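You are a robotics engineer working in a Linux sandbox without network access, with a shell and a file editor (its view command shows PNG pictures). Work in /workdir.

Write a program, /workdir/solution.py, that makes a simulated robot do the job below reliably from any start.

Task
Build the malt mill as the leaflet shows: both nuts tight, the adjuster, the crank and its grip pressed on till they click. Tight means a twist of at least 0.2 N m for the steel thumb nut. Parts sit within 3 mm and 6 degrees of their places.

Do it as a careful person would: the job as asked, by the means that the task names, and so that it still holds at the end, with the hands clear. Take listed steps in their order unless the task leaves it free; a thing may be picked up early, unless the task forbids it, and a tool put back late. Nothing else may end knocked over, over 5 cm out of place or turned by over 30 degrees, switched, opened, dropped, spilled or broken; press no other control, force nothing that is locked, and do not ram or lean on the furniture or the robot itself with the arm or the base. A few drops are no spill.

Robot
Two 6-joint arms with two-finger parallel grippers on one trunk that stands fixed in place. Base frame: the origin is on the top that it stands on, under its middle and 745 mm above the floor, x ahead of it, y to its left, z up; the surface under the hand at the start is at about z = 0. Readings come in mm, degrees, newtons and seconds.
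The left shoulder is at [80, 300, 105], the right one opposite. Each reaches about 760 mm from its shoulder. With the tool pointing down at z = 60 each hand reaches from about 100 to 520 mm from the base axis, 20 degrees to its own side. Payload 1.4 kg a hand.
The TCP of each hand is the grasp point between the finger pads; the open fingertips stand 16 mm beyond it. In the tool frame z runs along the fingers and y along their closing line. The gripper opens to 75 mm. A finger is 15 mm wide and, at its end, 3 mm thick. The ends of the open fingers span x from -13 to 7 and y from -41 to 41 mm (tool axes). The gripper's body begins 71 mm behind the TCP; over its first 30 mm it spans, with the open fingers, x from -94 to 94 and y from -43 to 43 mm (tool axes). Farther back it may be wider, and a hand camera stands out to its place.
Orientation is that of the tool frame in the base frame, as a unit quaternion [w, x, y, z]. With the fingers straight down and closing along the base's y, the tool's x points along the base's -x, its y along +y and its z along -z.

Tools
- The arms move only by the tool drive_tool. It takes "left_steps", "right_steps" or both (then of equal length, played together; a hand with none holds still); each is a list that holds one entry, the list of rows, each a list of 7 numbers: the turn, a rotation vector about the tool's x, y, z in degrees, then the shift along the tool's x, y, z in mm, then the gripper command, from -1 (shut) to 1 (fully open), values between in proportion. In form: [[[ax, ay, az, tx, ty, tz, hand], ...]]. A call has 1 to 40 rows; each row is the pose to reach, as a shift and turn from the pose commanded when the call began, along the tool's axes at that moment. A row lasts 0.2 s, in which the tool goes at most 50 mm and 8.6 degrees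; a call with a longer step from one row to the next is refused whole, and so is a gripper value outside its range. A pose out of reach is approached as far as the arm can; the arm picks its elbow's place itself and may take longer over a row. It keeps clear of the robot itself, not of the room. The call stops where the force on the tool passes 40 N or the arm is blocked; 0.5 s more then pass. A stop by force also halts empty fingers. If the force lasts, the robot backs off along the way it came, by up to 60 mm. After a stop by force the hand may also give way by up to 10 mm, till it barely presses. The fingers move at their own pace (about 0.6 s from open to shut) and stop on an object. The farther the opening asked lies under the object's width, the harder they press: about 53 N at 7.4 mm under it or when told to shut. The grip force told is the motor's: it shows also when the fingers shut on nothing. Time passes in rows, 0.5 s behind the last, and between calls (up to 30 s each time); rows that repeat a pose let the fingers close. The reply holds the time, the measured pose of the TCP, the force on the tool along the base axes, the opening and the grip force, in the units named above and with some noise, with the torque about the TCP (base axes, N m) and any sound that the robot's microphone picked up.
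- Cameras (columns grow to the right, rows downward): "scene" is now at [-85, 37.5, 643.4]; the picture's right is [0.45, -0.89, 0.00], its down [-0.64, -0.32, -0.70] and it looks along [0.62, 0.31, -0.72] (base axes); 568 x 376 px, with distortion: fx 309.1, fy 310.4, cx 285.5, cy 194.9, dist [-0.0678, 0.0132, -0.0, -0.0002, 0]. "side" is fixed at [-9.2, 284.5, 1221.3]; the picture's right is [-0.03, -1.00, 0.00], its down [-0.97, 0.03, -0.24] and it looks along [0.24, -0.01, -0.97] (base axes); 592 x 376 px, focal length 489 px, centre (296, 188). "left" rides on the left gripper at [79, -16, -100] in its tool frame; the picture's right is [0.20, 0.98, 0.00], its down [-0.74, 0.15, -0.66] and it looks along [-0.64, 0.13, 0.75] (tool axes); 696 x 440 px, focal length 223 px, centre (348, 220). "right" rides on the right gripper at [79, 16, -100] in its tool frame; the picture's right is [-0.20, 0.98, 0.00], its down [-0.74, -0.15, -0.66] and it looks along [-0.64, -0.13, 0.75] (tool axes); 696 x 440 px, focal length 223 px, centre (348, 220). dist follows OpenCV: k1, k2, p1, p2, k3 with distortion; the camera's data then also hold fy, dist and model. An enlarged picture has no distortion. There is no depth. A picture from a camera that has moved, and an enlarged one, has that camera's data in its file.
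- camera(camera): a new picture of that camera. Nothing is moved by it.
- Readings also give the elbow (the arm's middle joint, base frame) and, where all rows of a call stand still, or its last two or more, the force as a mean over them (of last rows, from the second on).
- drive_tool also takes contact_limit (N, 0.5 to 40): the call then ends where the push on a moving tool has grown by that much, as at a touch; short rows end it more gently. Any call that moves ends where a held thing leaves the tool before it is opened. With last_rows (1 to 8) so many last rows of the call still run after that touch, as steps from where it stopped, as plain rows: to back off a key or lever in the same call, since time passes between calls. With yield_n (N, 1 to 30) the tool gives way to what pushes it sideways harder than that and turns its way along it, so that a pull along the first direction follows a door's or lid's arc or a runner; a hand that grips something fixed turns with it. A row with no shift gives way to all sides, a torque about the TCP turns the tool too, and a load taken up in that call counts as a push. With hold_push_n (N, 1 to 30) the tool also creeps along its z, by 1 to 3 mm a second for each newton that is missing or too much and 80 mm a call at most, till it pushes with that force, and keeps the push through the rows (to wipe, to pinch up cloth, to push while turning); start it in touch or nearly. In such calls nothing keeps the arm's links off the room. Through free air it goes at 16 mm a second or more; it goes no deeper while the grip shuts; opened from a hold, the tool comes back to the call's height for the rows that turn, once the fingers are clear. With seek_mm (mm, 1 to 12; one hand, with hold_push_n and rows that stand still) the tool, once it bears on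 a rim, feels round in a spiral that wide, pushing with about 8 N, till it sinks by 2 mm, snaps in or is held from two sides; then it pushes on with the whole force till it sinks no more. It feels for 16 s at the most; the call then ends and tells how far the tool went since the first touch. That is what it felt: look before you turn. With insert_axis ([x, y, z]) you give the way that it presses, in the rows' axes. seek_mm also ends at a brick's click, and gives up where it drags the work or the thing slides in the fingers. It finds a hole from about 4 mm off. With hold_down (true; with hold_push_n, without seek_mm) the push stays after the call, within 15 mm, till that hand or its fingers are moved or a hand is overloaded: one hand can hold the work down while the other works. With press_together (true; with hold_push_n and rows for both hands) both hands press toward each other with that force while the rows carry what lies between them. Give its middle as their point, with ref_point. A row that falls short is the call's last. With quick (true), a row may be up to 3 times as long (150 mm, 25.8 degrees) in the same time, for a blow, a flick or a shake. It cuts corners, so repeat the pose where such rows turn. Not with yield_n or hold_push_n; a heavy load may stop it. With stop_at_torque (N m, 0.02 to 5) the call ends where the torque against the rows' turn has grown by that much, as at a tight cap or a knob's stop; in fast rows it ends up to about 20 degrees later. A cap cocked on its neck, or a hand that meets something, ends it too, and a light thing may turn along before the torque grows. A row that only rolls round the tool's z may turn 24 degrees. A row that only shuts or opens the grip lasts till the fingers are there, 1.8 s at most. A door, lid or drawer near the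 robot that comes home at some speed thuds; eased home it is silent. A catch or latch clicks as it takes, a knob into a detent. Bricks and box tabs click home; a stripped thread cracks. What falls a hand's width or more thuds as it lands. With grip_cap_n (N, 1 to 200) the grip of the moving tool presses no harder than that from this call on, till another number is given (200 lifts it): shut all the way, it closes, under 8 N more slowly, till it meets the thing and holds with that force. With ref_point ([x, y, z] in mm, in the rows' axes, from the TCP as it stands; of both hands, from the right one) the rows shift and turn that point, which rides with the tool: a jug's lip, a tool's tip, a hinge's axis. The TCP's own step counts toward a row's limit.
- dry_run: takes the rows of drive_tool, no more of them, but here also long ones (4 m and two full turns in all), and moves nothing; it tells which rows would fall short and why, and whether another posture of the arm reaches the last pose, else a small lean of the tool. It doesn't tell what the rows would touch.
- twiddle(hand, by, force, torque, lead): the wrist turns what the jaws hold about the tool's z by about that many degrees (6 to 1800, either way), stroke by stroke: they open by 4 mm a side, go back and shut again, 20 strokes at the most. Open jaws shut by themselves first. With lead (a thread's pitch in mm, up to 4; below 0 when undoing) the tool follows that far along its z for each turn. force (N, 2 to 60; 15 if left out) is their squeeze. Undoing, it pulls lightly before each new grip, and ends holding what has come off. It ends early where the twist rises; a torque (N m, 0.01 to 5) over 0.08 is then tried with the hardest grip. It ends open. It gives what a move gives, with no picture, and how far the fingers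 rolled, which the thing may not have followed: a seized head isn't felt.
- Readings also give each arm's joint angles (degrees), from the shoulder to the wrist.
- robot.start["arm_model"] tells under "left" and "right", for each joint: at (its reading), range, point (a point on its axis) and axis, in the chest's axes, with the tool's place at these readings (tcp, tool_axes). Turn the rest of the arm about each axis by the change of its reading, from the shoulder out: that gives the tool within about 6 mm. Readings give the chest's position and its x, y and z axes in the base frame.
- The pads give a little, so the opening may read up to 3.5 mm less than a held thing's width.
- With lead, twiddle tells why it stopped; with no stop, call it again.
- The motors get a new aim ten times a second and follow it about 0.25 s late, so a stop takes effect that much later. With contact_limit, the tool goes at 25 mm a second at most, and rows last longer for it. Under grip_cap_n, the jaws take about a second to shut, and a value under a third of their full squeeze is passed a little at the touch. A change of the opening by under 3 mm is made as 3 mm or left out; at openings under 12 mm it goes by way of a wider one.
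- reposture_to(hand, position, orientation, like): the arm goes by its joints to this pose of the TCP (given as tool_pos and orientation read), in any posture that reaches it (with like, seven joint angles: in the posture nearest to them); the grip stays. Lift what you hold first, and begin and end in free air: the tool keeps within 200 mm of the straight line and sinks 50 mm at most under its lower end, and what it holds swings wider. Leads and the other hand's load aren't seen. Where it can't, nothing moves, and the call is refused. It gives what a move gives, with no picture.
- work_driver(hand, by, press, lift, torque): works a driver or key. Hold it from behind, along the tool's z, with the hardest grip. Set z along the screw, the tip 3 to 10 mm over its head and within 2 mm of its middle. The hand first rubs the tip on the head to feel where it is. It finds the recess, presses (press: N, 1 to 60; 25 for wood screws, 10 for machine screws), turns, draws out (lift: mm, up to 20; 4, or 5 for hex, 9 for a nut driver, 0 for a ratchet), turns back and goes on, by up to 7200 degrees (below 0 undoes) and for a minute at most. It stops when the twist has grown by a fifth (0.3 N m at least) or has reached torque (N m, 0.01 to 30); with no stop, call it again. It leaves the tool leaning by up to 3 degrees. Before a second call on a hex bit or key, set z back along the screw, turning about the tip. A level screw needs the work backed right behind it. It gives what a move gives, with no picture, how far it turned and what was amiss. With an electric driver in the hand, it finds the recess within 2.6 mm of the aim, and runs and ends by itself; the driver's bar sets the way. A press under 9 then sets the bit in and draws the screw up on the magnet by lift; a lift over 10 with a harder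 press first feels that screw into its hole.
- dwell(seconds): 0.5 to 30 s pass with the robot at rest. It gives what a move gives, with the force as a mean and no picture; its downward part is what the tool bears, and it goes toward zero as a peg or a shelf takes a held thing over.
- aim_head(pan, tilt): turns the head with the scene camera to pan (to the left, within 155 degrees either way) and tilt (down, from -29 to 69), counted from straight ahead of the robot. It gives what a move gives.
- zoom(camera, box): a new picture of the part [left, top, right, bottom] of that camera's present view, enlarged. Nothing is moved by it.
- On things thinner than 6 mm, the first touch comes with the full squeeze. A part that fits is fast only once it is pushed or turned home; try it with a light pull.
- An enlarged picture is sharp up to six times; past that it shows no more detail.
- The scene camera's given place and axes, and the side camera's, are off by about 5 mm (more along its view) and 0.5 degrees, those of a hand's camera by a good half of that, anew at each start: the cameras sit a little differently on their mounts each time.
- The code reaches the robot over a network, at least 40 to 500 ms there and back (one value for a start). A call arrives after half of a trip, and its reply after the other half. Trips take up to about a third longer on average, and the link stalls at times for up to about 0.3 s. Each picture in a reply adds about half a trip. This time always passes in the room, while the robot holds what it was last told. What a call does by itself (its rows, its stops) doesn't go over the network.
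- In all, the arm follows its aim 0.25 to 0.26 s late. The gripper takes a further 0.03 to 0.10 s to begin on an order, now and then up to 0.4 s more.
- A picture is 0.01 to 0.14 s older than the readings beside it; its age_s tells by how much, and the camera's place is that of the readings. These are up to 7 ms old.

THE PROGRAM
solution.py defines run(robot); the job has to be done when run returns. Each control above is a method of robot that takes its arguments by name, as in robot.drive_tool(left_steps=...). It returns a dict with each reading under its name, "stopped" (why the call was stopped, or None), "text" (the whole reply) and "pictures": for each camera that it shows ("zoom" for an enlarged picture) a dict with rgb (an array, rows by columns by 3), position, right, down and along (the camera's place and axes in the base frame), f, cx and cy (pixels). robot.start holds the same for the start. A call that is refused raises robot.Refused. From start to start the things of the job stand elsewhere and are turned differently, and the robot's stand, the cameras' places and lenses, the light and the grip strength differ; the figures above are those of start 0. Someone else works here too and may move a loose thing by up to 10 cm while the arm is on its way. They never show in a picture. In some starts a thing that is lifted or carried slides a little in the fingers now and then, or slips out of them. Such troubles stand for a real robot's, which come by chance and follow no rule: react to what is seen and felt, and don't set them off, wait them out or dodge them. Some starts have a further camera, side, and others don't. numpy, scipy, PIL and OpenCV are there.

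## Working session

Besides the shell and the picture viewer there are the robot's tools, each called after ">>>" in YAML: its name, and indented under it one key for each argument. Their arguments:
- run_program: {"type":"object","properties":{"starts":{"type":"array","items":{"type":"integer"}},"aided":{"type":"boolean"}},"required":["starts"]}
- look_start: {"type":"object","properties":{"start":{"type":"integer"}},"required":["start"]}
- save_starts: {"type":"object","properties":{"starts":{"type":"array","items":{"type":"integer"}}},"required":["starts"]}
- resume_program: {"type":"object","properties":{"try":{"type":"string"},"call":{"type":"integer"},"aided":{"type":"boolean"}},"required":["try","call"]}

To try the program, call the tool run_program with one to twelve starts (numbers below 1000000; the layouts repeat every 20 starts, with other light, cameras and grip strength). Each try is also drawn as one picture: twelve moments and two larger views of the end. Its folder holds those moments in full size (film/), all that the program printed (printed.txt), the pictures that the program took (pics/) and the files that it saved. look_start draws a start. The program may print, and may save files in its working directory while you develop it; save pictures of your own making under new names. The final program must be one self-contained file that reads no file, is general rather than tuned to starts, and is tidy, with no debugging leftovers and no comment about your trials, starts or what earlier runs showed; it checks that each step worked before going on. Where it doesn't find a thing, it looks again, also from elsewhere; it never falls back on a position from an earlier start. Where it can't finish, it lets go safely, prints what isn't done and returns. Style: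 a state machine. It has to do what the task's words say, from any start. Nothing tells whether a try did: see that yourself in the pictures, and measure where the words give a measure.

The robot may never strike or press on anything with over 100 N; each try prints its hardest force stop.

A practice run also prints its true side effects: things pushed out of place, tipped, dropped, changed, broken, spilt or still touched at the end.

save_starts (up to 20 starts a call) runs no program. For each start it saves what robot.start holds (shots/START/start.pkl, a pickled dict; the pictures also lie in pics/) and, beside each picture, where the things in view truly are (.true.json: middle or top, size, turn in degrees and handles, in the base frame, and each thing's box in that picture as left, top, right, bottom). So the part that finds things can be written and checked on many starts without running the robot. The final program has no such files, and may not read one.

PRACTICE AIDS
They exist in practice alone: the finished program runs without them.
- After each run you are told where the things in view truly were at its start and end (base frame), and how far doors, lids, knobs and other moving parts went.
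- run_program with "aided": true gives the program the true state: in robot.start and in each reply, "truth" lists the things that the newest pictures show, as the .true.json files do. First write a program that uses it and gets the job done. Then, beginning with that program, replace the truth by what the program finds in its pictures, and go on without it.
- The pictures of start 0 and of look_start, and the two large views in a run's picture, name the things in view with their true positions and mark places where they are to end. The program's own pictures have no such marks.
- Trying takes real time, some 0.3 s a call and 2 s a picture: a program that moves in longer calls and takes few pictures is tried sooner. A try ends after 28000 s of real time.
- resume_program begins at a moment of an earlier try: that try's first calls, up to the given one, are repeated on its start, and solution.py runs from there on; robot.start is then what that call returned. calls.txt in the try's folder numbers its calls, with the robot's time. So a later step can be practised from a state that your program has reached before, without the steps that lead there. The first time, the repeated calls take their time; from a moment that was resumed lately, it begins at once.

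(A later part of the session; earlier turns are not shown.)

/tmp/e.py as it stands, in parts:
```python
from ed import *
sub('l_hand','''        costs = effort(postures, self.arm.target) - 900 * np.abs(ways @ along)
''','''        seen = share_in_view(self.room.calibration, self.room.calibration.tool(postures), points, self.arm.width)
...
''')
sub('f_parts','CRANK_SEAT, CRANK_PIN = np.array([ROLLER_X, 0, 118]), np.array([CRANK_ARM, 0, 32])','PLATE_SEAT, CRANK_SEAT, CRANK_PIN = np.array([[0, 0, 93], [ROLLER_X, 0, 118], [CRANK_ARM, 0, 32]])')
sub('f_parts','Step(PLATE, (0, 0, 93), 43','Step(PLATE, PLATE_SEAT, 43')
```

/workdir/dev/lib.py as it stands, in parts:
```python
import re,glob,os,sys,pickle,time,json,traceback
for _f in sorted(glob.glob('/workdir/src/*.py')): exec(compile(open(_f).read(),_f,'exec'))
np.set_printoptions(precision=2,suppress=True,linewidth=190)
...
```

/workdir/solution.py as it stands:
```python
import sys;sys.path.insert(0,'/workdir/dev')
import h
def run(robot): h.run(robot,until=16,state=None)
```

```bash
cd /workdir/dev; sed -i "s/'l_hand'/'l_hand.py'/; s/'f_parts'/'f_parts.py'/" /tmp/e.py; PYTHONPATH=. python /tmp/e.py && time python f1.py 6 2>&1 | tail -20
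```

```text
0 INSPECT 3/0 | 0 GRASP 10/1 | 0 INSERT 27/4 | 0 REGAIN 45/1 | 0 INSPECT 55/0 | 0 GRASP 62/0 | 0 INSERT 76/4 | 0 SEAT 93/0 | 0 CHECK 103/0 | 1 INSPECT 109/0 | 1 GRASP 118/1 | 1 INSERT 134/5 | 1 SEAT 151/0 | 1 CHECK 163/0 | 2 INSPECT 166/0 | 2 GRASP 176/0 | 2 INSERT 188/6 | 2 SEAT 207/0 | 2 CHECK 217/0 | 3 INSPECT 221/0 | 3 GRASP 233/0 | 3 INSERT 246/7 | 3 SEAT 265/0 | 3 CHECK 275/0 | 4 INSPECT 279/0 | 4 GRASP 288/1 | 4 INSERT 301/6 | 4 SEAT 322/0 | 4 CHECK 332/0 | 5 INSPECT 338/0 | 5 REGAIN 341/0 | 5 INSPECT 347/0 | 5 GRASP 358/2 | 5 PUT_DOWN 372/17 | 5 INSPECT 387/1 | 5 GRASP 393/1 | 5 INSERT 406/6 | 5 SEAT 426/0 | 5 CHECK 437/0 | 6 INSPECT 444/0 | 6 GRASP 455/1 | 6 INSERT 472/25 | 6 SEAT 502/0 | 6 CHECK 513/0 | 7 INSPECT 520/0 | 7 GRASP 528/0 | 7 INSERT 541/23 | 7 SEAT 572/0 | 7 CHECK 582/0 | 8 INSPECT 589/0 | 8 GRASP 596/0 | 8 INSERT 612/4 | 8 SEAT 634/0 | 8 CHECK 644/0 | 9 INSPECT 651/0 | 9 GRASP 659/1 | 9 INSERT 670/4 | 9 SEAT 691/0 | 9 CHECK 701/0 | 10 INSPECT 707/0 | 10 GRASP 717/0 | 10 PUT_DOWN 729/13 | 10 INSPECT 744/1 | 10 GRASP 749/0 | 10 INSERT 762/3 | 10 SEAT 785/0 | 10 CHECK 795/0 | 11 INSPECT 799/0 | 11 GRASP 807/1 | 11 INSERT 820/7 | 11 SEAT 836/1 | 11 CHECK 845/0 | 11 SCREW 848/0 | 11 CHECK 895/3 | 12 INSPECT 897/0 | 12 GRASP 905/1 | 12 INSERT 922/7 | 12 SEAT 940/0 | 12 CHECK 949/0 | 12 SCREW 951/0 | 12 CHECK 998/4 | 13 INSPECT 1000/0 | 13 GRASP 1007/1 | 13 INSERT 1018/7 | 13 SEAT 1034/0 | 13 CHECK 1051/0 | 13 PRESS 1053/0 | 13 CHECK 1073/1 | 13 PRESS 1076/0 | 13 CHECK 1096/1 | 14 INSPECT 1098/0 | 14 GRASP 1105/1 | 14 PUT_DOWN 1119/22 | 14 INSPECT 1141/2 | 14 GRASP 1148/1 | 14 INSERT 1159/2 | 14 SEAT 1176/0 | 14 CHECK 1185/0 | 14 PRESS 1193/0 | 14 CHECK 1216/1 | 14 PRESS 1224/0 | 14 CHECK 1246/1 | 15 INSPECT 1254/0 | 15 GRASP 1262/1 | 15 INSERT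 1273/7 | 15 SEAT 1301/0 | 15 CHECK 1319/0 | 15 PRESS 1330/0 | 15 SEAT 1340/3 | 15 CHECK 1357/0 | 15 PRESS 1369/0 | 15 SEAT 1381/3 | 15 CHECK 1399/0 | 16 PARK 1413/0 | The mill is built.
16 DONE 1420/0 | 
real	3m47.641s
user	3m50.765s
sys	0m0.797s
```

```bash
cd /workdir; cat > build <<'E'
#!/usr/bin/env python
"""./build [out]: src -> one clean file"""
import ast,glob,re,sys
src=''.join(open(f).read() for f in sorted(glob.glob('/workdir/src/*.py')))
tree=ast.parse(src);lines=src.split('\n');drop=set()
for n in ast.walk(tree):
    if isinstance(n,ast.Expr) and isinstance(n.value,ast.Call) and re.match(r'\s*(log\(|LOG\.)',lines[n.lineno-1]):
        drop|=set(range(n.lineno-1,n.end_lineno))
drop|={i for i,l in enumerate(lines) if l.endswith('# dev')}
out='\n'.join(l for i,l in enumerate(lines) if i not in drop)
ast.parse(out)
open(sys.argv[1] if len(sys.argv)>1 else '/workdir/solution.py','w').write(out)
print(len(out.split('\n')),'lines; over 120:',sum(len(l)>120 for l in out.split('\n')),'; leftovers:',re.findall(r'\b(?:log|LOG|describe|traceback|open)\b[(.\[]',re.sub(r'np\.log\(','',out)))
E
chmod +x build; ./build /tmp/clean.py; python -m pyflakes /tmp/clean.py 2>&1 | head; python -c "
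import importlib.util,sys
s=importlib.util.spec_from_file_location('c','/tmp/clean.py');m=importlib.util.module_from_spec(s);sys.modules['c']=m;s.loader.exec_module(m);print('ok')"; cp -r src /tmp/src_ctx9
```

```text
2575 lines; over 120: 32 ; leftovers: []
python3.13: No module named pyflakes
ok
```

```bash
cd /workdir; ./go 16; cat solution.py
```

```text
import sys;sys.path.insert(0,'/workdir/dev')
import h
def run(robot): h.run(robot,until=16,state=None)
```

>>> run_program:
  starts: [405,408,412,415,416,411,414,417]

```text
start 405: the program crashed; ended at 278 s after 114 calls; force stops 0; side effects: mm bush3 is still touched; picture: runs/031_start405/film.png
truly, at the start (base frame, mm): bronze bush middle [323.0, 667.0, 20.0], turned -56.0 degrees; bronze bush middle [328.0, 465.0, 20.0], turned 8.0 degrees; bronze bush middle [229.0, 440.0, 20.0], turned -68.0 degrees; bronze bush middle [386.0, 482.0, 20.0], turned 145.0 degrees; long drive roller middle [469.0, 468.0, 28.0], turned 110.0 degrees; short idler roller middle [539.0, 636.0, 16.0], turned 1.0 degrees; white thrust ring middle [404.0, 658.0, 17.0], turned 79.0 degrees; black spacer tube middle [470.0, 150.0, 59.0], turned -90.0 degrees; white thrust ring middle [263.0, 545.0, 17.0], turned 65.0 degrees; black spacer tube middle [470.0, 80.0, 59.0], turned -90.0 degrees; red end plate middle [460.0, 320.0, 27.0], turned -90.0 degrees; steel thumb nut middle [398.0, 139.0, 20.0], turned 80.0 degrees; steel thumb nut middle [321.0, 27.0, 20.0], turned -67.0 degrees; yellow gap adjuster middle [421.0, 11.0, 20.0], turned 165.0 degrees; green crank middle [261.0, 72.0, 23.0], turned -8.0 degrees; wooden crank grip middle [442.0, 193.0, 23.0], turned 107.0 degrees
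truly, at the end (base frame, mm): bronze bush middle [323.0, 667.0, 20.0], turned -56.0 degrees; bronze bush middle [328.0, 465.0, 20.0], turned 8.0 degrees; bronze bush middle [229.0, 440.0, 20.0], turned -68.0 degrees; bronze bush middle [385.0, 481.0, 47.0], turned 148.0 degrees; long drive roller middle [469.0, 468.0, 28.0], turned 110.0 degrees; short idler roller middle [539.0, 636.0, 16.0], turned 1.0 degrees; white thrust ring middle [404.0, 658.0, 17.0], turned 79.0 degrees; black spacer tube middle [470.0, 150.0, 59.0], turned -90.0 degrees; white thrust ring middle [263.0, 545.0, 17.0], turned 65.0 degrees; black spacer tube middle [470.0, 80.0, 59.0], turned -90.0 degrees; red end plate middle [460.0, 320.0, 27.0], turned -90.0 degrees; steel thumb nut middle [398.0, 139.0, 20.0], turned 80.0 degrees; steel thumb nut middle [321.0, 27.0, 20.0], turned -67.0 degrees; yellow gap adjuster middle [421.0, 11.0, 20.0], turned 165.0 degrees; green crank middle [261.0, 72.0, 23.0], turned -8.0 degrees; wooden crank grip middle [442.0, 193.0, 23.0], turned 107.0 degrees
Traceback (most recent call last):
  File "solution.py", line 3, in run
    def run(robot): h.run(robot,until=16,state=None)
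                    ~~~~~^^^^^^^^^^^^^^^^^^^^^^^^^^^
  File "/workdir/dev/h.py", line 22, in run
    t=time.process_time();b.advance();save_state(b,robot,'%s t=%.0f cpu=%.0f'%(b.state.name,b.arm.reply['time_s'],time.process_time()-t))
                          ~~~~~~~~~^^
  File "/workdir/src/m_builder.py", line 71, in advance
    self.state = getattr(self, self.state.name.lower())()
                 ~~~~~~~~~~~~~~~~~~~~~~~~~~~~~~~~~~~~~~^^
  File "/workdir/src/m_builder.py", line 204, in grasp
    self.hand.take(part, now.plan)
    ~~~~~~~~~~~~~~^^^^^^^^^^^^^^^^
  File "/workdir/src/l_hand.py", line 236, in take
    if self.sight_held() < 7:
       ~~~~~~~~~~~~~~~^^
  File "/workdir/src/l_hand.py", line 270, in sight_held
    searches = [([0], [-16, 0, 16]), (np.arange(-6, 7, 3), [-16, 0, 16])] + [([0], np.arange(-80, 81, 16))] * (fits[0][1] < 0.25)
                                                                            ~~~~~~~~~~~~~~~~~~~~~~~~~~~~~~~~^~~~~~~~~~~~~~~~~~~~~
TypeError: can't multiply sequence by non-int of type 'numpy.bool'

start 408: the program crashed; ended at 588 s after 236 calls; force stops 0; side effects: mm bush2 is still touched; picture: runs/031_start408/film.png
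truly, at the start (base frame, mm): bronze bush middle [355.0, 689.0, 20.0], turned -24.0 degrees; bronze bush middle [391.0, 545.0, 20.0], turned 86.0 degrees; bronze bush middle [205.0, 726.0, 8.0], turned 27.0 degrees; bronze bush middle [425.0, 700.0, 10.0], turned 13.0 degrees; long drive roller middle [455.0, 612.0, 46.0], turned 0.0 degrees; short idler roller middle [545.0, 677.0, 16.0], turned 180.0 degrees; white thrust ring middle [231.0, 408.0, 17.0], turned -63.0 degrees; black spacer tube middle [470.0, 150.0, 59.0], turned -90.0 degrees; white thrust ring middle [248.0, 599.0, 17.0], turned -152.0 degrees; black spacer tube middle [470.0, 80.0, 59.0], turned -90.0 degrees; red end plate middle [460.0, 320.0, 27.0], turned -90.0 degrees; steel thumb nut middle [248.0, 83.0, 20.0], turned 45.0 degrees; steel thumb nut middle [326.0, 12.0, 20.0], turned -134.0 degrees; yellow gap adjuster middle [417.0, 168.0, 20.0], turned -126.0 degrees; green crank middle [338.0, 105.0, 23.0], turned -158.0 degrees; wooden crank grip middle [512.0, 59.0, 23.0], turned 34.0 degrees
truly, at the end (base frame, mm): bronze bush middle [355.0, 689.0, 20.0], turned -24.0 degrees; bronze bush middle [391.0, 545.0, 20.0], turned 86.0 degrees; bronze bush middle [205.0, 724.0, 34.0], turned 26.0 degrees; bronze bush middle [425.0, 700.0, 10.0], turned 13.0 degrees; long drive roller middle [455.0, 612.0, 46.0], turned 0.0 degrees; short idler roller middle [545.0, 677.0, 16.0], turned 180.0 degrees; white thrust ring middle [231.0, 408.0, 17.0], turned -63.0 degrees; black spacer tube middle [470.0, 150.0, 59.0], turned -90.0 degrees; white thrust ring middle [248.0, 599.0, 17.0], turned -152.0 degrees; black spacer tube middle [470.0, 80.0, 59.0], turned -90.0 degrees; red end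 plate middle [460.0, 320.0, 27.0], turned -90.0 degrees; steel thumb nut middle [248.0, 83.0, 20.0], turned 45.0 degrees; steel thumb nut middle [326.0, 12.0, 20.0], turned -134.0 degrees; yellow gap adjuster middle [417.0, 168.0, 20.0], turned -126.0 degrees; green crank middle [338.0, 105.0, 23.0], turned -158.0 degrees; wooden crank grip middle [512.0, 59.0, 23.0], turned 34.0 degrees
Traceback (most recent call last):
  File "solution.py", line 3, in run
    def run(robot): h.run(robot,until=16,state=None)
                    ~~~~~^^^^^^^^^^^^^^^^^^^^^^^^^^^
  File "/workdir/dev/h.py", line 22, in run
    t=time.process_time();b.advance();save_state(b,robot,'%s t=%.0f cpu=%.0f'%(b.state.name,b.arm.reply['time_s'],time.process_time()-t))
                          ~~~~~~~~~^^
  File "/workdir/src/m_builder.py", line 71, in advance
    self.state = getattr(self, self.state.name.lower())()
                 ~~~~~~~~~~~~~~~~~~~~~~~~~~~~~~~~~~~~~~^^
  File "/workdir/src/m_builder.py", line 204, in grasp
    self.hand.take(part, now.plan)
    ~~~~~~~~~~~~~~^^^^^^^^^^^^^^^^
  File "/workdir/src/l_hand.py", line 236, in take
    if self.sight_held() < 7:
       ~~~~~~~~~~~~~~~^^
  File "/workdir/src/l_hand.py", line 270, in sight_held
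    searches = [([0], [-16, 0, 16]), (np.arange(-6, 7, 3), [-16, 0, 16])] + [([0], np.arange(-80, 81, 16))] * (fits[0][1] < 0.25)
                                                                            ~~~~~~~~~~~~~~~~~~~~~~~~~~~~~~~~^~~~~~~~~~~~~~~~~~~~~
TypeError: can't multiply sequence by non-int of type 'numpy.bool'

start 412: the program crashed; ended at 288 s after 123 calls; force stops 0; side effects: mm bush3 is still touched; picture: runs/031_start412/film.png
truly, at the start (base frame, mm): bronze bush middle [359.0, 666.0, 20.0], turned -1.0 degrees; bronze bush middle [189.0, 632.0, 20.0], turned -1.0 degrees; bronze bush middle [372.0, 446.0, 20.0], turned -122.0 degrees; long drive roller middle [458.0, 634.0, 28.0], turned 35.0 degrees; short idler roller middle [459.0, 579.0, 28.0], turned -146.0 degrees; white thrust ring middle [196.0, 572.0, 17.0], turned -31.0 degrees; black spacer tube middle [420.0, 150.0, 59.0], turned -90.0 degrees; white thrust ring middle [274.0, 727.0, 5.0], turned 49.0 degrees; black spacer tube middle [420.0, 80.0, 59.0], turned -90.0 degrees; red end plate middle [410.0, 320.0, 27.0], turned -90.0 degrees; steel thumb nut middle [257.0, 82.0, 20.0], turned -114.0 degrees; steel thumb nut middle [271.0, 32.0, 20.0], turned -25.0 degrees; yellow gap adjuster middle [283.0, 176.0, 20.0], turned 31.0 degrees; green crank middle [320.0, 80.0, 46.0], turned 90.0 degrees; wooden crank grip middle [86.0, 66.0, 11.0], turned -17.0 degrees; gypsum pot middle [410.0, -225.0, 12.0], turned -90.0 degrees
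truly, at the end (base frame, mm): bronze bush middle [359.0, 666.0, 20.0], turned -1.0 degrees; bronze bush middle [189.0, 632.0, 20.0], turned -1.0 degrees; bronze bush middle [371.0, 446.0, 48.0], turned -123.0 degrees; long drive roller middle [458.0, 634.0, 28.0], turned 35.0 degrees; short idler roller middle [459.0, 579.0, 28.0], turned -146.0 degrees; white thrust ring middle [196.0, 572.0, 17.0], turned -31.0 degrees; black spacer tube middle [420.0, 150.0, 59.0], turned -90.0 degrees; white thrust ring middle [274.0, 727.0, 5.0], turned 49.0 degrees; black spacer tube middle [420.0, 80.0, 59.0], turned -90.0 degrees; red end plate middle [410.0, 320.0, 27.0], turned -90.0 degrees; steel thumb nut middle [257.0, 82.0, 20.0], turned -114.0 degrees; steel thumb nut middle [271.0, 32.0, 20.0], turned -25.0 degrees; yellow gap adjuster middle [283.0, 176.0, 20.0], turned 31.0 degrees; green crank middle [320.0, 80.0, 46.0], turned 90.0 degrees; wooden crank grip middle [86.0, 66.0, 11.0], turned -17.0 degrees; gypsum pot middle [410.0, -225.0, 12.0], turned -90.0 degrees
Traceback (most recent call last):
  File "solution.py", line 3, in run
    def run(robot): h.run(robot,until=16,state=None)
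                    ~~~~~^^^^^^^^^^^^^^^^^^^^^^^^^^^
  File "/workdir/dev/h.py", line 22, in run
    t=time.process_time();b.advance();save_state(b,robot,'%s t=%.0f cpu=%.0f'%(b.state.name,b.arm.reply['time_s'],time.process_time()-t))
                          ~~~~~~~~~^^
  File "/workdir/src/m_builder.py", line 71, in advance
    self.state = getattr(self, self.state.name.lower())()
                 ~~~~~~~~~~~~~~~~~~~~~~~~~~~~~~~~~~~~~~^^
  File "/workdir/src/m_builder.py", line 204, in grasp
    self.hand.take(part, now.plan)
    ~~~~~~~~~~~~~~^^^^^^^^^^^^^^^^
  File "/workdir/src/l_hand.py", line 236, in take
    if self.sight_held() < 7:
       ~~~~~~~~~~~~~~~^^
  File "/workdir/src/l_hand.py", line 270, in sight_held
    searches = [([0], [-16, 0, 16]), (np.arange(-6, 7, 3), [-16, 0, 16])] + [([0], np.arange(-80, 81, 16))] * (fits[0][1] < 0.25)
                                                                            ~~~~~~~~~~~~~~~~~~~~~~~~~~~~~~~~^~~~~~~~~~~~~~~~~~~~~
TypeError: can't multiply sequence by non-int of type 'numpy.bool'

start 415: the program crashed; ended at 327 s after 130 calls; force stops 0; side effects: mm bush0 is still touched; picture: runs/031_start415/film.png
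truly, at the start (base frame, mm): bronze bush middle [355.0, 498.0, 20.0], turned -19.0 degrees; bronze bush middle [211.0, 358.0, 20.0], turned 77.0 degrees; bronze bush middle [418.0, 469.0, 20.0], turned -6.0 degrees; bronze bush middle [271.0, 610.0, 20.0], turned -3.0 degrees; long drive roller middle [444.0, 668.0, 28.0], turned -71.0 degrees; short idler roller middle [540.0, 514.0, 16.0], turned 1.0 degrees; white thrust ring middle [257.0, 555.0, 17.0], turned -88.0 degrees; black spacer tube middle [470.0, 150.0, 59.0], turned -90.0 degrees; white thrust ring middle [337.0, 627.0, 17.0], turned 143.0 degrees; black spacer tube middle [470.0, 80.0, 59.0], turned -90.0 degrees; red end plate middle [460.0, 320.0, 27.0], turned -90.0 degrees; steel thumb nut middle [416.0, 167.0, 20.0], turned -61.0 degrees; steel thumb nut middle [292.0, 44.0, 20.0], turned 61.0 degrees; yellow gap adjuster middle [332.0, 113.0, 20.0], turned -18.0 degrees; green crank middle [370.0, 80.0, 46.0], turned 90.0 degrees; wooden crank grip middle [511.0, 175.0, 23.0], turned -121.0 degrees
truly, at the end (base frame, mm): bronze bush middle [353.0, 499.0, 49.0], turned -19.0 degrees; bronze bush middle [211.0, 358.0, 20.0], turned 77.0 degrees; bronze bush middle [418.0, 469.0, 20.0], turned -6.0 degrees; bronze bush middle [271.0, 610.0, 20.0], turned -3.0 degrees; long drive roller middle [444.0, 668.0, 28.0], turned -71.0 degrees; short idler roller middle [540.0, 514.0, 16.0], turned 1.0 degrees; white thrust ring middle [257.0, 555.0, 17.0], turned -88.0 degrees; black spacer tube middle [470.0, 150.0, 59.0], turned -90.0 degrees; white thrust ring middle [337.0, 627.0, 17.0], turned 143.0 degrees; black spacer tube middle [470.0, 80.0, 59.0], turned -90.0 degrees; red end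 plate middle [460.0, 320.0, 27.0], turned -90.0 degrees; steel thumb nut middle [416.0, 167.0, 20.0], turned -61.0 degrees; steel thumb nut middle [292.0, 44.0, 20.0], turned 61.0 degrees; yellow gap adjuster middle [332.0, 113.0, 20.0], turned -18.0 degrees; green crank middle [370.0, 80.0, 46.0], turned 90.0 degrees; wooden crank grip middle [511.0, 175.0, 23.0], turned -121.0 degrees
Traceback (most recent call last):
  File "solution.py", line 3, in run
    def run(robot): h.run(robot,until=16,state=None)
                    ~~~~~^^^^^^^^^^^^^^^^^^^^^^^^^^^
  File "/workdir/dev/h.py", line 22, in run
    t=time.process_time();b.advance();save_state(b,robot,'%s t=%.0f cpu=%.0f'%(b.state.name,b.arm.reply['time_s'],time.process_time()-t))
                          ~~~~~~~~~^^
  File "/workdir/src/m_builder.py", line 71, in advance
    self.state = getattr(self, self.state.name.lower())()
                 ~~~~~~~~~~~~~~~~~~~~~~~~~~~~~~~~~~~~~~^^
  File "/workdir/src/m_builder.py", line 204, in grasp
    self.hand.take(part, now.plan)
    ~~~~~~~~~~~~~~^^^^^^^^^^^^^^^^
  File "/workdir/src/l_hand.py", line 236, in take
    if self.sight_held() < 7:
       ~~~~~~~~~~~~~~~^^
  File "/workdir/src/l_hand.py", line 270, in sight_held
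    searches = [([0], [-16, 0, 16]), (np.arange(-6, 7, 3), [-16, 0, 16])] + [([0], np.arange(-80, 81, 16))] * (fits[0][1] < 0.25)
                                                                            ~~~~~~~~~~~~~~~~~~~~~~~~~~~~~~~~^~~~~~~~~~~~~~~~~~~~~
TypeError: can't multiply sequence by non-int of type 'numpy.bool'

start 416: the program crashed; ended at 285 s after 119 calls; force stops 0; side effects: mm bush3 is still touched; picture: runs/031_start416/film.png
truly, at the start (base frame, mm): bronze bush middle [411.0, 531.0, 20.0], turned 96.0 degrees; bronze bush middle [226.0, 643.0, 20.0], turned 39.0 degrees; bronze bush middle [350.0, 491.0, 20.0], turned 16.0 degrees; long drive roller middle [540.0, 536.0, 16.0], turned 1.0 degrees; short idler roller middle [468.0, 661.0, 28.0], turned 96.0 degrees; white thrust ring middle [419.0, 600.0, 17.0], turned 177.0 degrees; black spacer tube middle [470.0, 150.0, 59.0], turned -90.0 degrees; white thrust ring middle [213.0, 300.0, 17.0], turned 130.0 degrees; black spacer tube middle [470.0, 80.0, 59.0], turned -90.0 degrees; red end plate middle [460.0, 320.0, 27.0], turned -90.0 degrees; steel thumb nut middle [342.0, 102.0, 20.0], turned -9.0 degrees; steel thumb nut middle [297.0, 99.0, 20.0], turned -31.0 degrees; yellow gap adjuster middle [310.0, 48.0, 20.0], turned -74.0 degrees; green crank middle [408.0, 80.0, 23.0], turned 93.0 degrees; wooden crank grip middle [476.0, -43.0, 23.0], turned 12.0 degrees; sugar drops carton middle [365.0, -270.0, 11.0], turned -86.0 degrees
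truly, at the end (base frame, mm): bronze bush middle [411.0, 531.0, 20.0], turned 96.0 degrees; bronze bush middle [226.0, 643.0, 20.0], turned 39.0 degrees; bronze bush middle [271.0, 674.0, 20.0], turned -4.0 degrees; bronze bush middle [349.0, 491.0, 47.0], turned 16.0 degrees; long drive roller middle [540.0, 536.0, 16.0], turned 1.0 degrees; short idler roller middle [468.0, 661.0, 28.0], turned 96.0 degrees; white thrust ring middle [419.0, 600.0, 17.0], turned 177.0 degrees; black spacer tube middle [470.0, 150.0, 59.0], turned -90.0 degrees; white thrust ring middle [213.0, 300.0, 17.0], turned 130.0 degrees; black spacer tube middle [470.0, 80.0, 59.0], turned -90.0 degrees; red end plate middle [460.0, 320.0, 27.0], turned -90.0 degrees; steel thumb nut middle [342.0, 102.0, 20.0], turned -9.0 degrees; steel thumb nut middle [297.0, 99.0, 20.0], turned -31.0 degrees; yellow gap adjuster middle [310.0, 48.0, 20.0], turned -74.0 degrees; green crank middle [408.0, 80.0, 23.0], turned 93.0 degrees; wooden crank grip middle [476.0, -43.0, 23.0], turned 12.0 degrees
Traceback (most recent call last):
  File "solution.py", line 3, in run
    def run(robot): h.run(robot,until=16,state=None)
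                    ~~~~~^^^^^^^^^^^^^^^^^^^^^^^^^^^
  File "/workdir/dev/h.py", line 22, in run
    t=time.process_time();b.advance();save_state(b,robot,'%s t=%.0f cpu=%.0f'%(b.state.name,b.arm.reply['time_s'],time.process_time()-t))
                          ~~~~~~~~~^^
  File "/workdir/src/m_builder.py", line 71, in advance
    self.state = getattr(self, self.state.name.lower())()
                 ~~~~~~~~~~~~~~~~~~~~~~~~~~~~~~~~~~~~~~^^
  File "/workdir/src/m_builder.py", line 204, in grasp
    self.hand.take(part, now.plan)
    ~~~~~~~~~~~~~~^^^^^^^^^^^^^^^^
  File "/workdir/src/l_hand.py", line 236, in take
    if self.sight_held() < 7:
       ~~~~~~~~~~~~~~~^^
  File "/workdir/src/l_hand.py", line 270, in sight_held
    searches = [([0], [-16, 0, 16]), (np.arange(-6, 7, 3), [-16, 0, 16])] + [([0], np.arange(-80, 81, 16))] * (fits[0][1] < 0.25)
                                                                            ~~~~~~~~~~~~~~~~~~~~~~~~~~~~~~~~^~~~~~~~~~~~~~~~~~~~~
TypeError: can't multiply sequence by non-int of type 'numpy.bool'

start 411: the program crashed; ended at 278 s after 149 calls; force stops 0; side effects: mm bush2 is still touched; picture: runs/031_start411/film.png
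truly, at the start (base frame, mm): bronze bush middle [250.0, 732.0, 8.0], turned -157.0 degrees; bronze bush middle [182.0, 707.0, 8.0], turned 98.0 degrees; bronze bush middle [345.0, 659.0, 20.0], turned 121.0 degrees; bronze bush middle [412.0, 470.0, 20.0], turned 10.0 degrees; long drive roller middle [438.0, 697.0, 72.0], turned 13.0 degrees; short idler roller middle [469.0, 455.0, 28.0], turned -80.0 degrees; white thrust ring middle [241.0, 526.0, 17.0], turned -14.0 degrees; black spacer tube middle [470.0, 150.0, 59.0], turned -90.0 degrees; white thrust ring middle [319.0, 522.0, 17.0], turned -8.0 degrees; black spacer tube middle [470.0, 80.0, 59.0], turned -90.0 degrees; red end plate middle [460.0, 320.0, 27.0], turned -90.0 degrees; steel thumb nut middle [362.0, 158.0, 20.0], turned -10.0 degrees; steel thumb nut middle [412.0, 3.0, 20.0], turned -17.0 degrees; yellow gap adjuster middle [300.0, 160.0, 20.0], turned -86.0 degrees; green crank middle [382.0, 79.0, 23.0], turned 12.0 degrees; wooden crank grip middle [180.0, -5.0, 17.0], turned -75.0 degrees
truly, at the end (base frame, mm): bronze bush middle [250.0, 732.0, 8.0], turned -157.0 degrees; bronze bush middle [182.0, 707.0, 8.0], turned 98.0 degrees; bronze bush middle [345.0, 658.0, 48.0], turned 122.0 degrees; bronze bush middle [412.0, 470.0, 20.0], turned 10.0 degrees; long drive roller middle [438.0, 697.0, 72.0], turned 13.0 degrees; short idler roller middle [469.0, 455.0, 28.0], turned -80.0 degrees; white thrust ring middle [241.0, 526.0, 17.0], turned -14.0 degrees; black spacer tube middle [470.0, 150.0, 59.0], turned -90.0 degrees; white thrust ring middle [319.0, 522.0, 17.0], turned -8.0 degrees; black spacer tube middle [470.0, 80.0, 59.0], turned -90.0 degrees; red end plate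 middle [460.0, 320.0, 27.0], turned -90.0 degrees; steel thumb nut middle [362.0, 158.0, 20.0], turned -10.0 degrees; steel thumb nut middle [412.0, 3.0, 20.0], turned -17.0 degrees; yellow gap adjuster middle [300.0, 160.0, 20.0], turned -86.0 degrees; green crank middle [382.0, 79.0, 23.0], turned 12.0 degrees; wooden crank grip middle [180.0, -5.0, 17.0], turned -75.0 degrees
Traceback (most recent call last):
  File "solution.py", line 3, in run
    def run(robot): h.run(robot,until=16,state=None)
                    ~~~~~^^^^^^^^^^^^^^^^^^^^^^^^^^^
  File "/workdir/dev/h.py", line 22, in run
    t=time.process_time();b.advance();save_state(b,robot,'%s t=%.0f cpu=%.0f'%(b.state.name,b.arm.reply['time_s'],time.process_time()-t))
                          ~~~~~~~~~^^
  File "/workdir/src/m_builder.py", line 71, in advance
    self.state = getattr(self, self.state.name.lower())()
                 ~~~~~~~~~~~~~~~~~~~~~~~~~~~~~~~~~~~~~~^^
  File "/workdir/src/m_builder.py", line 204, in grasp
    self.hand.take(part, now.plan)
    ~~~~~~~~~~~~~~^^^^^^^^^^^^^^^^
  File "/workdir/src/l_hand.py", line 236, in take
    if self.sight_held() < 7:
       ~~~~~~~~~~~~~~~^^
  File "/workdir/src/l_hand.py", line 270, in sight_held
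    searches = [([0], [-16, 0, 16]), (np.arange(-6, 7, 3), [-16, 0, 16])] + [([0], np.arange(-80, 81, 16))] * (fits[0][1] < 0.25)
                                                                            ~~~~~~~~~~~~~~~~~~~~~~~~~~~~~~~~^~~~~~~~~~~~~~~~~~~~~
TypeError: can't multiply sequence by non-int of type 'numpy.bool'

start 414: the program crashed; ended at 243 s after 121 calls; force stops 0; side effects: mm bush0 is still touched; picture: runs/031_start414/film.png
truly, at the start (base frame, mm): bronze bush middle [354.0, 467.0, 20.0], turned 112.0 degrees; bronze bush middle [289.0, 686.0, 20.0], turned -2.0 degrees; bronze bush middle [401.0, 680.0, 20.0], turned 96.0 degrees; bronze bush middle [308.0, 468.0, 20.0], turned 87.0 degrees; long drive roller middle [476.0, 444.0, 28.0], turned 86.0 degrees; short idler roller middle [455.0, 653.0, 28.0], turned -87.0 degrees; white thrust ring middle [111.0, 725.0, 5.0], turned -63.0 degrees; black spacer tube middle [470.0, 150.0, 59.0], turned -90.0 degrees; white thrust ring middle [232.0, 570.0, 17.0], turned -70.0 degrees; black spacer tube middle [470.0, 80.0, 59.0], turned -90.0 degrees; red end plate middle [460.0, 320.0, 27.0], turned -90.0 degrees; steel thumb nut middle [429.0, 54.0, 20.0], turned 1.0 degrees; steel thumb nut middle [417.0, 124.0, 20.0], turned 169.0 degrees; yellow gap adjuster middle [338.0, 172.0, 20.0], turned 30.0 degrees; green crank middle [273.0, 75.0, 23.0], turned 65.0 degrees; wooden crank grip middle [446.0, 204.0, 24.0], turned 41.0 degrees
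truly, at the end (base frame, mm): bronze bush middle [354.0, 467.0, 50.0], turned 104.0 degrees; bronze bush middle [289.0, 686.0, 20.0], turned -2.0 degrees; bronze bush middle [401.0, 680.0, 20.0], turned 96.0 degrees; bronze bush middle [308.0, 468.0, 20.0], turned 87.0 degrees; long drive roller middle [475.0, 428.0, 28.0], turned 86.0 degrees; short idler roller middle [456.0, 637.0, 28.0], turned -87.0 degrees; white thrust ring middle [111.0, 725.0, 5.0], turned -63.0 degrees; black spacer tube middle [470.0, 150.0, 59.0], turned -90.0 degrees; white thrust ring middle [232.0, 570.0, 17.0], turned -70.0 degrees; black spacer tube middle [470.0, 80.0, 59.0], turned -90.0 degrees; red end plate middle [460.0, 320.0, 27.0], turned -90.0 degrees; steel thumb nut middle [429.0, 54.0, 20.0], turned 1.0 degrees; steel thumb nut middle [417.0, 124.0, 20.0], turned 169.0 degrees; yellow gap adjuster middle [338.0, 172.0, 20.0], turned 30.0 degrees; green crank middle [273.0, 75.0, 23.0], turned 65.0 degrees; wooden crank grip middle [445.0, 207.0, 23.0], turned 125.0 degrees
Traceback (most recent call last):
  File "solution.py", line 3, in run
    def run(robot): h.run(robot,until=16,state=None)
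                    ~~~~~^^^^^^^^^^^^^^^^^^^^^^^^^^^
  File "/workdir/dev/h.py", line 22, in run
    t=time.process_time();b.advance();save_state(b,robot,'%s t=%.0f cpu=%.0f'%(b.state.name,b.arm.reply['time_s'],time.process_time()-t))
                          ~~~~~~~~~^^
  File "/workdir/src/m_builder.py", line 71, in advance
    self.state = getattr(self, self.state.name.lower())()
                 ~~~~~~~~~~~~~~~~~~~~~~~~~~~~~~~~~~~~~~^^
  File "/workdir/src/m_builder.py", line 204, in grasp
    self.hand.take(part, now.plan)
    ~~~~~~~~~~~~~~^^^^^^^^^^^^^^^^
  File "/workdir/src/l_hand.py", line 236, in take
    if self.sight_held() < 7:
       ~~~~~~~~~~~~~~~^^
  File "/workdir/src/l_hand.py", line 270, in sight_held
    searches = [([0], [-16, 0, 16]), (np.arange(-6, 7, 3), [-16, 0, 16])] + [([0], np.arange(-80, 81, 16))] * (fits[0][1] < 0.25)
                                                                            ~~~~~~~~~~~~~~~~~~~~~~~~~~~~~~~~^~~~~~~~~~~~~~~~~~~~~
TypeError: can't multiply sequence by non-int of type 'numpy.bool'

start 417: the program crashed; ended at 462 s after 213 calls; force stops 0; side effects: mm bush2 is still touched; picture: runs/031_start417/film.png
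truly, at the start (base frame, mm): bronze bush middle [219.0, 302.0, 20.0], turned 38.0 degrees; bronze bush middle [227.0, 700.0, 9.0], turned -40.0 degrees; bronze bush middle [360.0, 667.0, 20.0], turned -43.0 degrees; bronze bush middle [301.0, 727.0, 8.0], turned 179.0 degrees; long drive roller middle [463.0, 411.0, 34.0], turned 2.0 degrees; short idler roller middle [471.0, 676.0, 28.0], turned 126.0 degrees; white thrust ring middle [359.0, 577.0, 17.0], turned 82.0 degrees; black spacer tube middle [470.0, 150.0, 59.0], turned -90.0 degrees; white thrust ring middle [282.0, 532.0, 17.0], turned -142.0 degrees; black spacer tube middle [470.0, 80.0, 59.0], turned -90.0 degrees; red end plate middle [460.0, 310.0, 27.0], turned -90.0 degrees; steel thumb nut middle [321.0, 157.0, 20.0], turned -79.0 degrees; steel thumb nut middle [429.0, 168.0, 20.0], turned 151.0 degrees; yellow gap adjuster middle [262.0, 48.0, 20.0], turned 59.0 degrees; green crank middle [372.0, 149.0, 23.0], turned 92.0 degrees; wooden crank grip middle [207.0, 150.0, 23.0], turned -40.0 degrees
truly, at the end (base frame, mm): bronze bush middle [219.0, 302.0, 20.0], turned 38.0 degrees; bronze bush middle [227.0, 700.0, 9.0], turned -40.0 degrees; bronze bush middle [360.0, 667.0, 49.0], turned -41.0 degrees; bronze bush middle [301.0, 727.0, 8.0], turned 179.0 degrees; long drive roller middle [463.0, 411.0, 34.0], turned 2.0 degrees; short idler roller middle [471.0, 676.0, 28.0], turned 126.0 degrees; white thrust ring middle [359.0, 577.0, 17.0], turned 82.0 degrees; black spacer tube middle [470.0, 150.0, 59.0], turned -90.0 degrees; white thrust ring middle [282.0, 532.0, 17.0], turned -142.0 degrees; black spacer tube middle [470.0, 80.0, 59.0], turned -90.0 degrees; red end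 plate middle [460.0, 310.0, 27.0], turned -90.0 degrees; steel thumb nut middle [321.0, 157.0, 20.0], turned -79.0 degrees; steel thumb nut middle [429.0, 168.0, 20.0], turned 151.0 degrees; yellow gap adjuster middle [262.0, 48.0, 20.0], turned 59.0 degrees; green crank middle [372.0, 149.0, 23.0], turned 92.0 degrees; wooden crank grip middle [207.0, 150.0, 23.0], turned -40.0 degrees
Traceback (most recent call last):
  File "solution.py", line 3, in run
    def run(robot): h.run(robot,until=16,state=None)
                    ~~~~~^^^^^^^^^^^^^^^^^^^^^^^^^^^
  File "/workdir/dev/h.py", line 22, in run
    t=time.process_time();b.advance();save_state(b,robot,'%s t=%.0f cpu=%.0f'%(b.state.name,b.arm.reply['time_s'],time.process_time()-t))
                          ~~~~~~~~~^^
  File "/workdir/src/m_builder.py", line 71, in advance
    self.state = getattr(self, self.state.name.lower())()
                 ~~~~~~~~~~~~~~~~~~~~~~~~~~~~~~~~~~~~~~^^
  File "/workdir/src/m_builder.py", line 204, in grasp
    self.hand.take(part, now.plan)
    ~~~~~~~~~~~~~~^^^^^^^^^^^^^^^^
  File "/workdir/src/l_hand.py", line 236, in take
    if self.sight_held() < 7:
       ~~~~~~~~~~~~~~~^^
  File "/workdir/src/l_hand.py", line 270, in sight_held
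    searches = [([0], [-16, 0, 16]), (np.arange(-6, 7, 3), [-16, 0, 16])] + [([0], np.arange(-80, 81, 16))] * (fits[0][1] < 0.25)
                                                                            ~~~~~~~~~~~~~~~~~~~~~~~~~~~~~~~~^~~~~~~~~~~~~~~~~~~~~
TypeError: can't multiply sequence by non-int of type 'numpy.bool'
```

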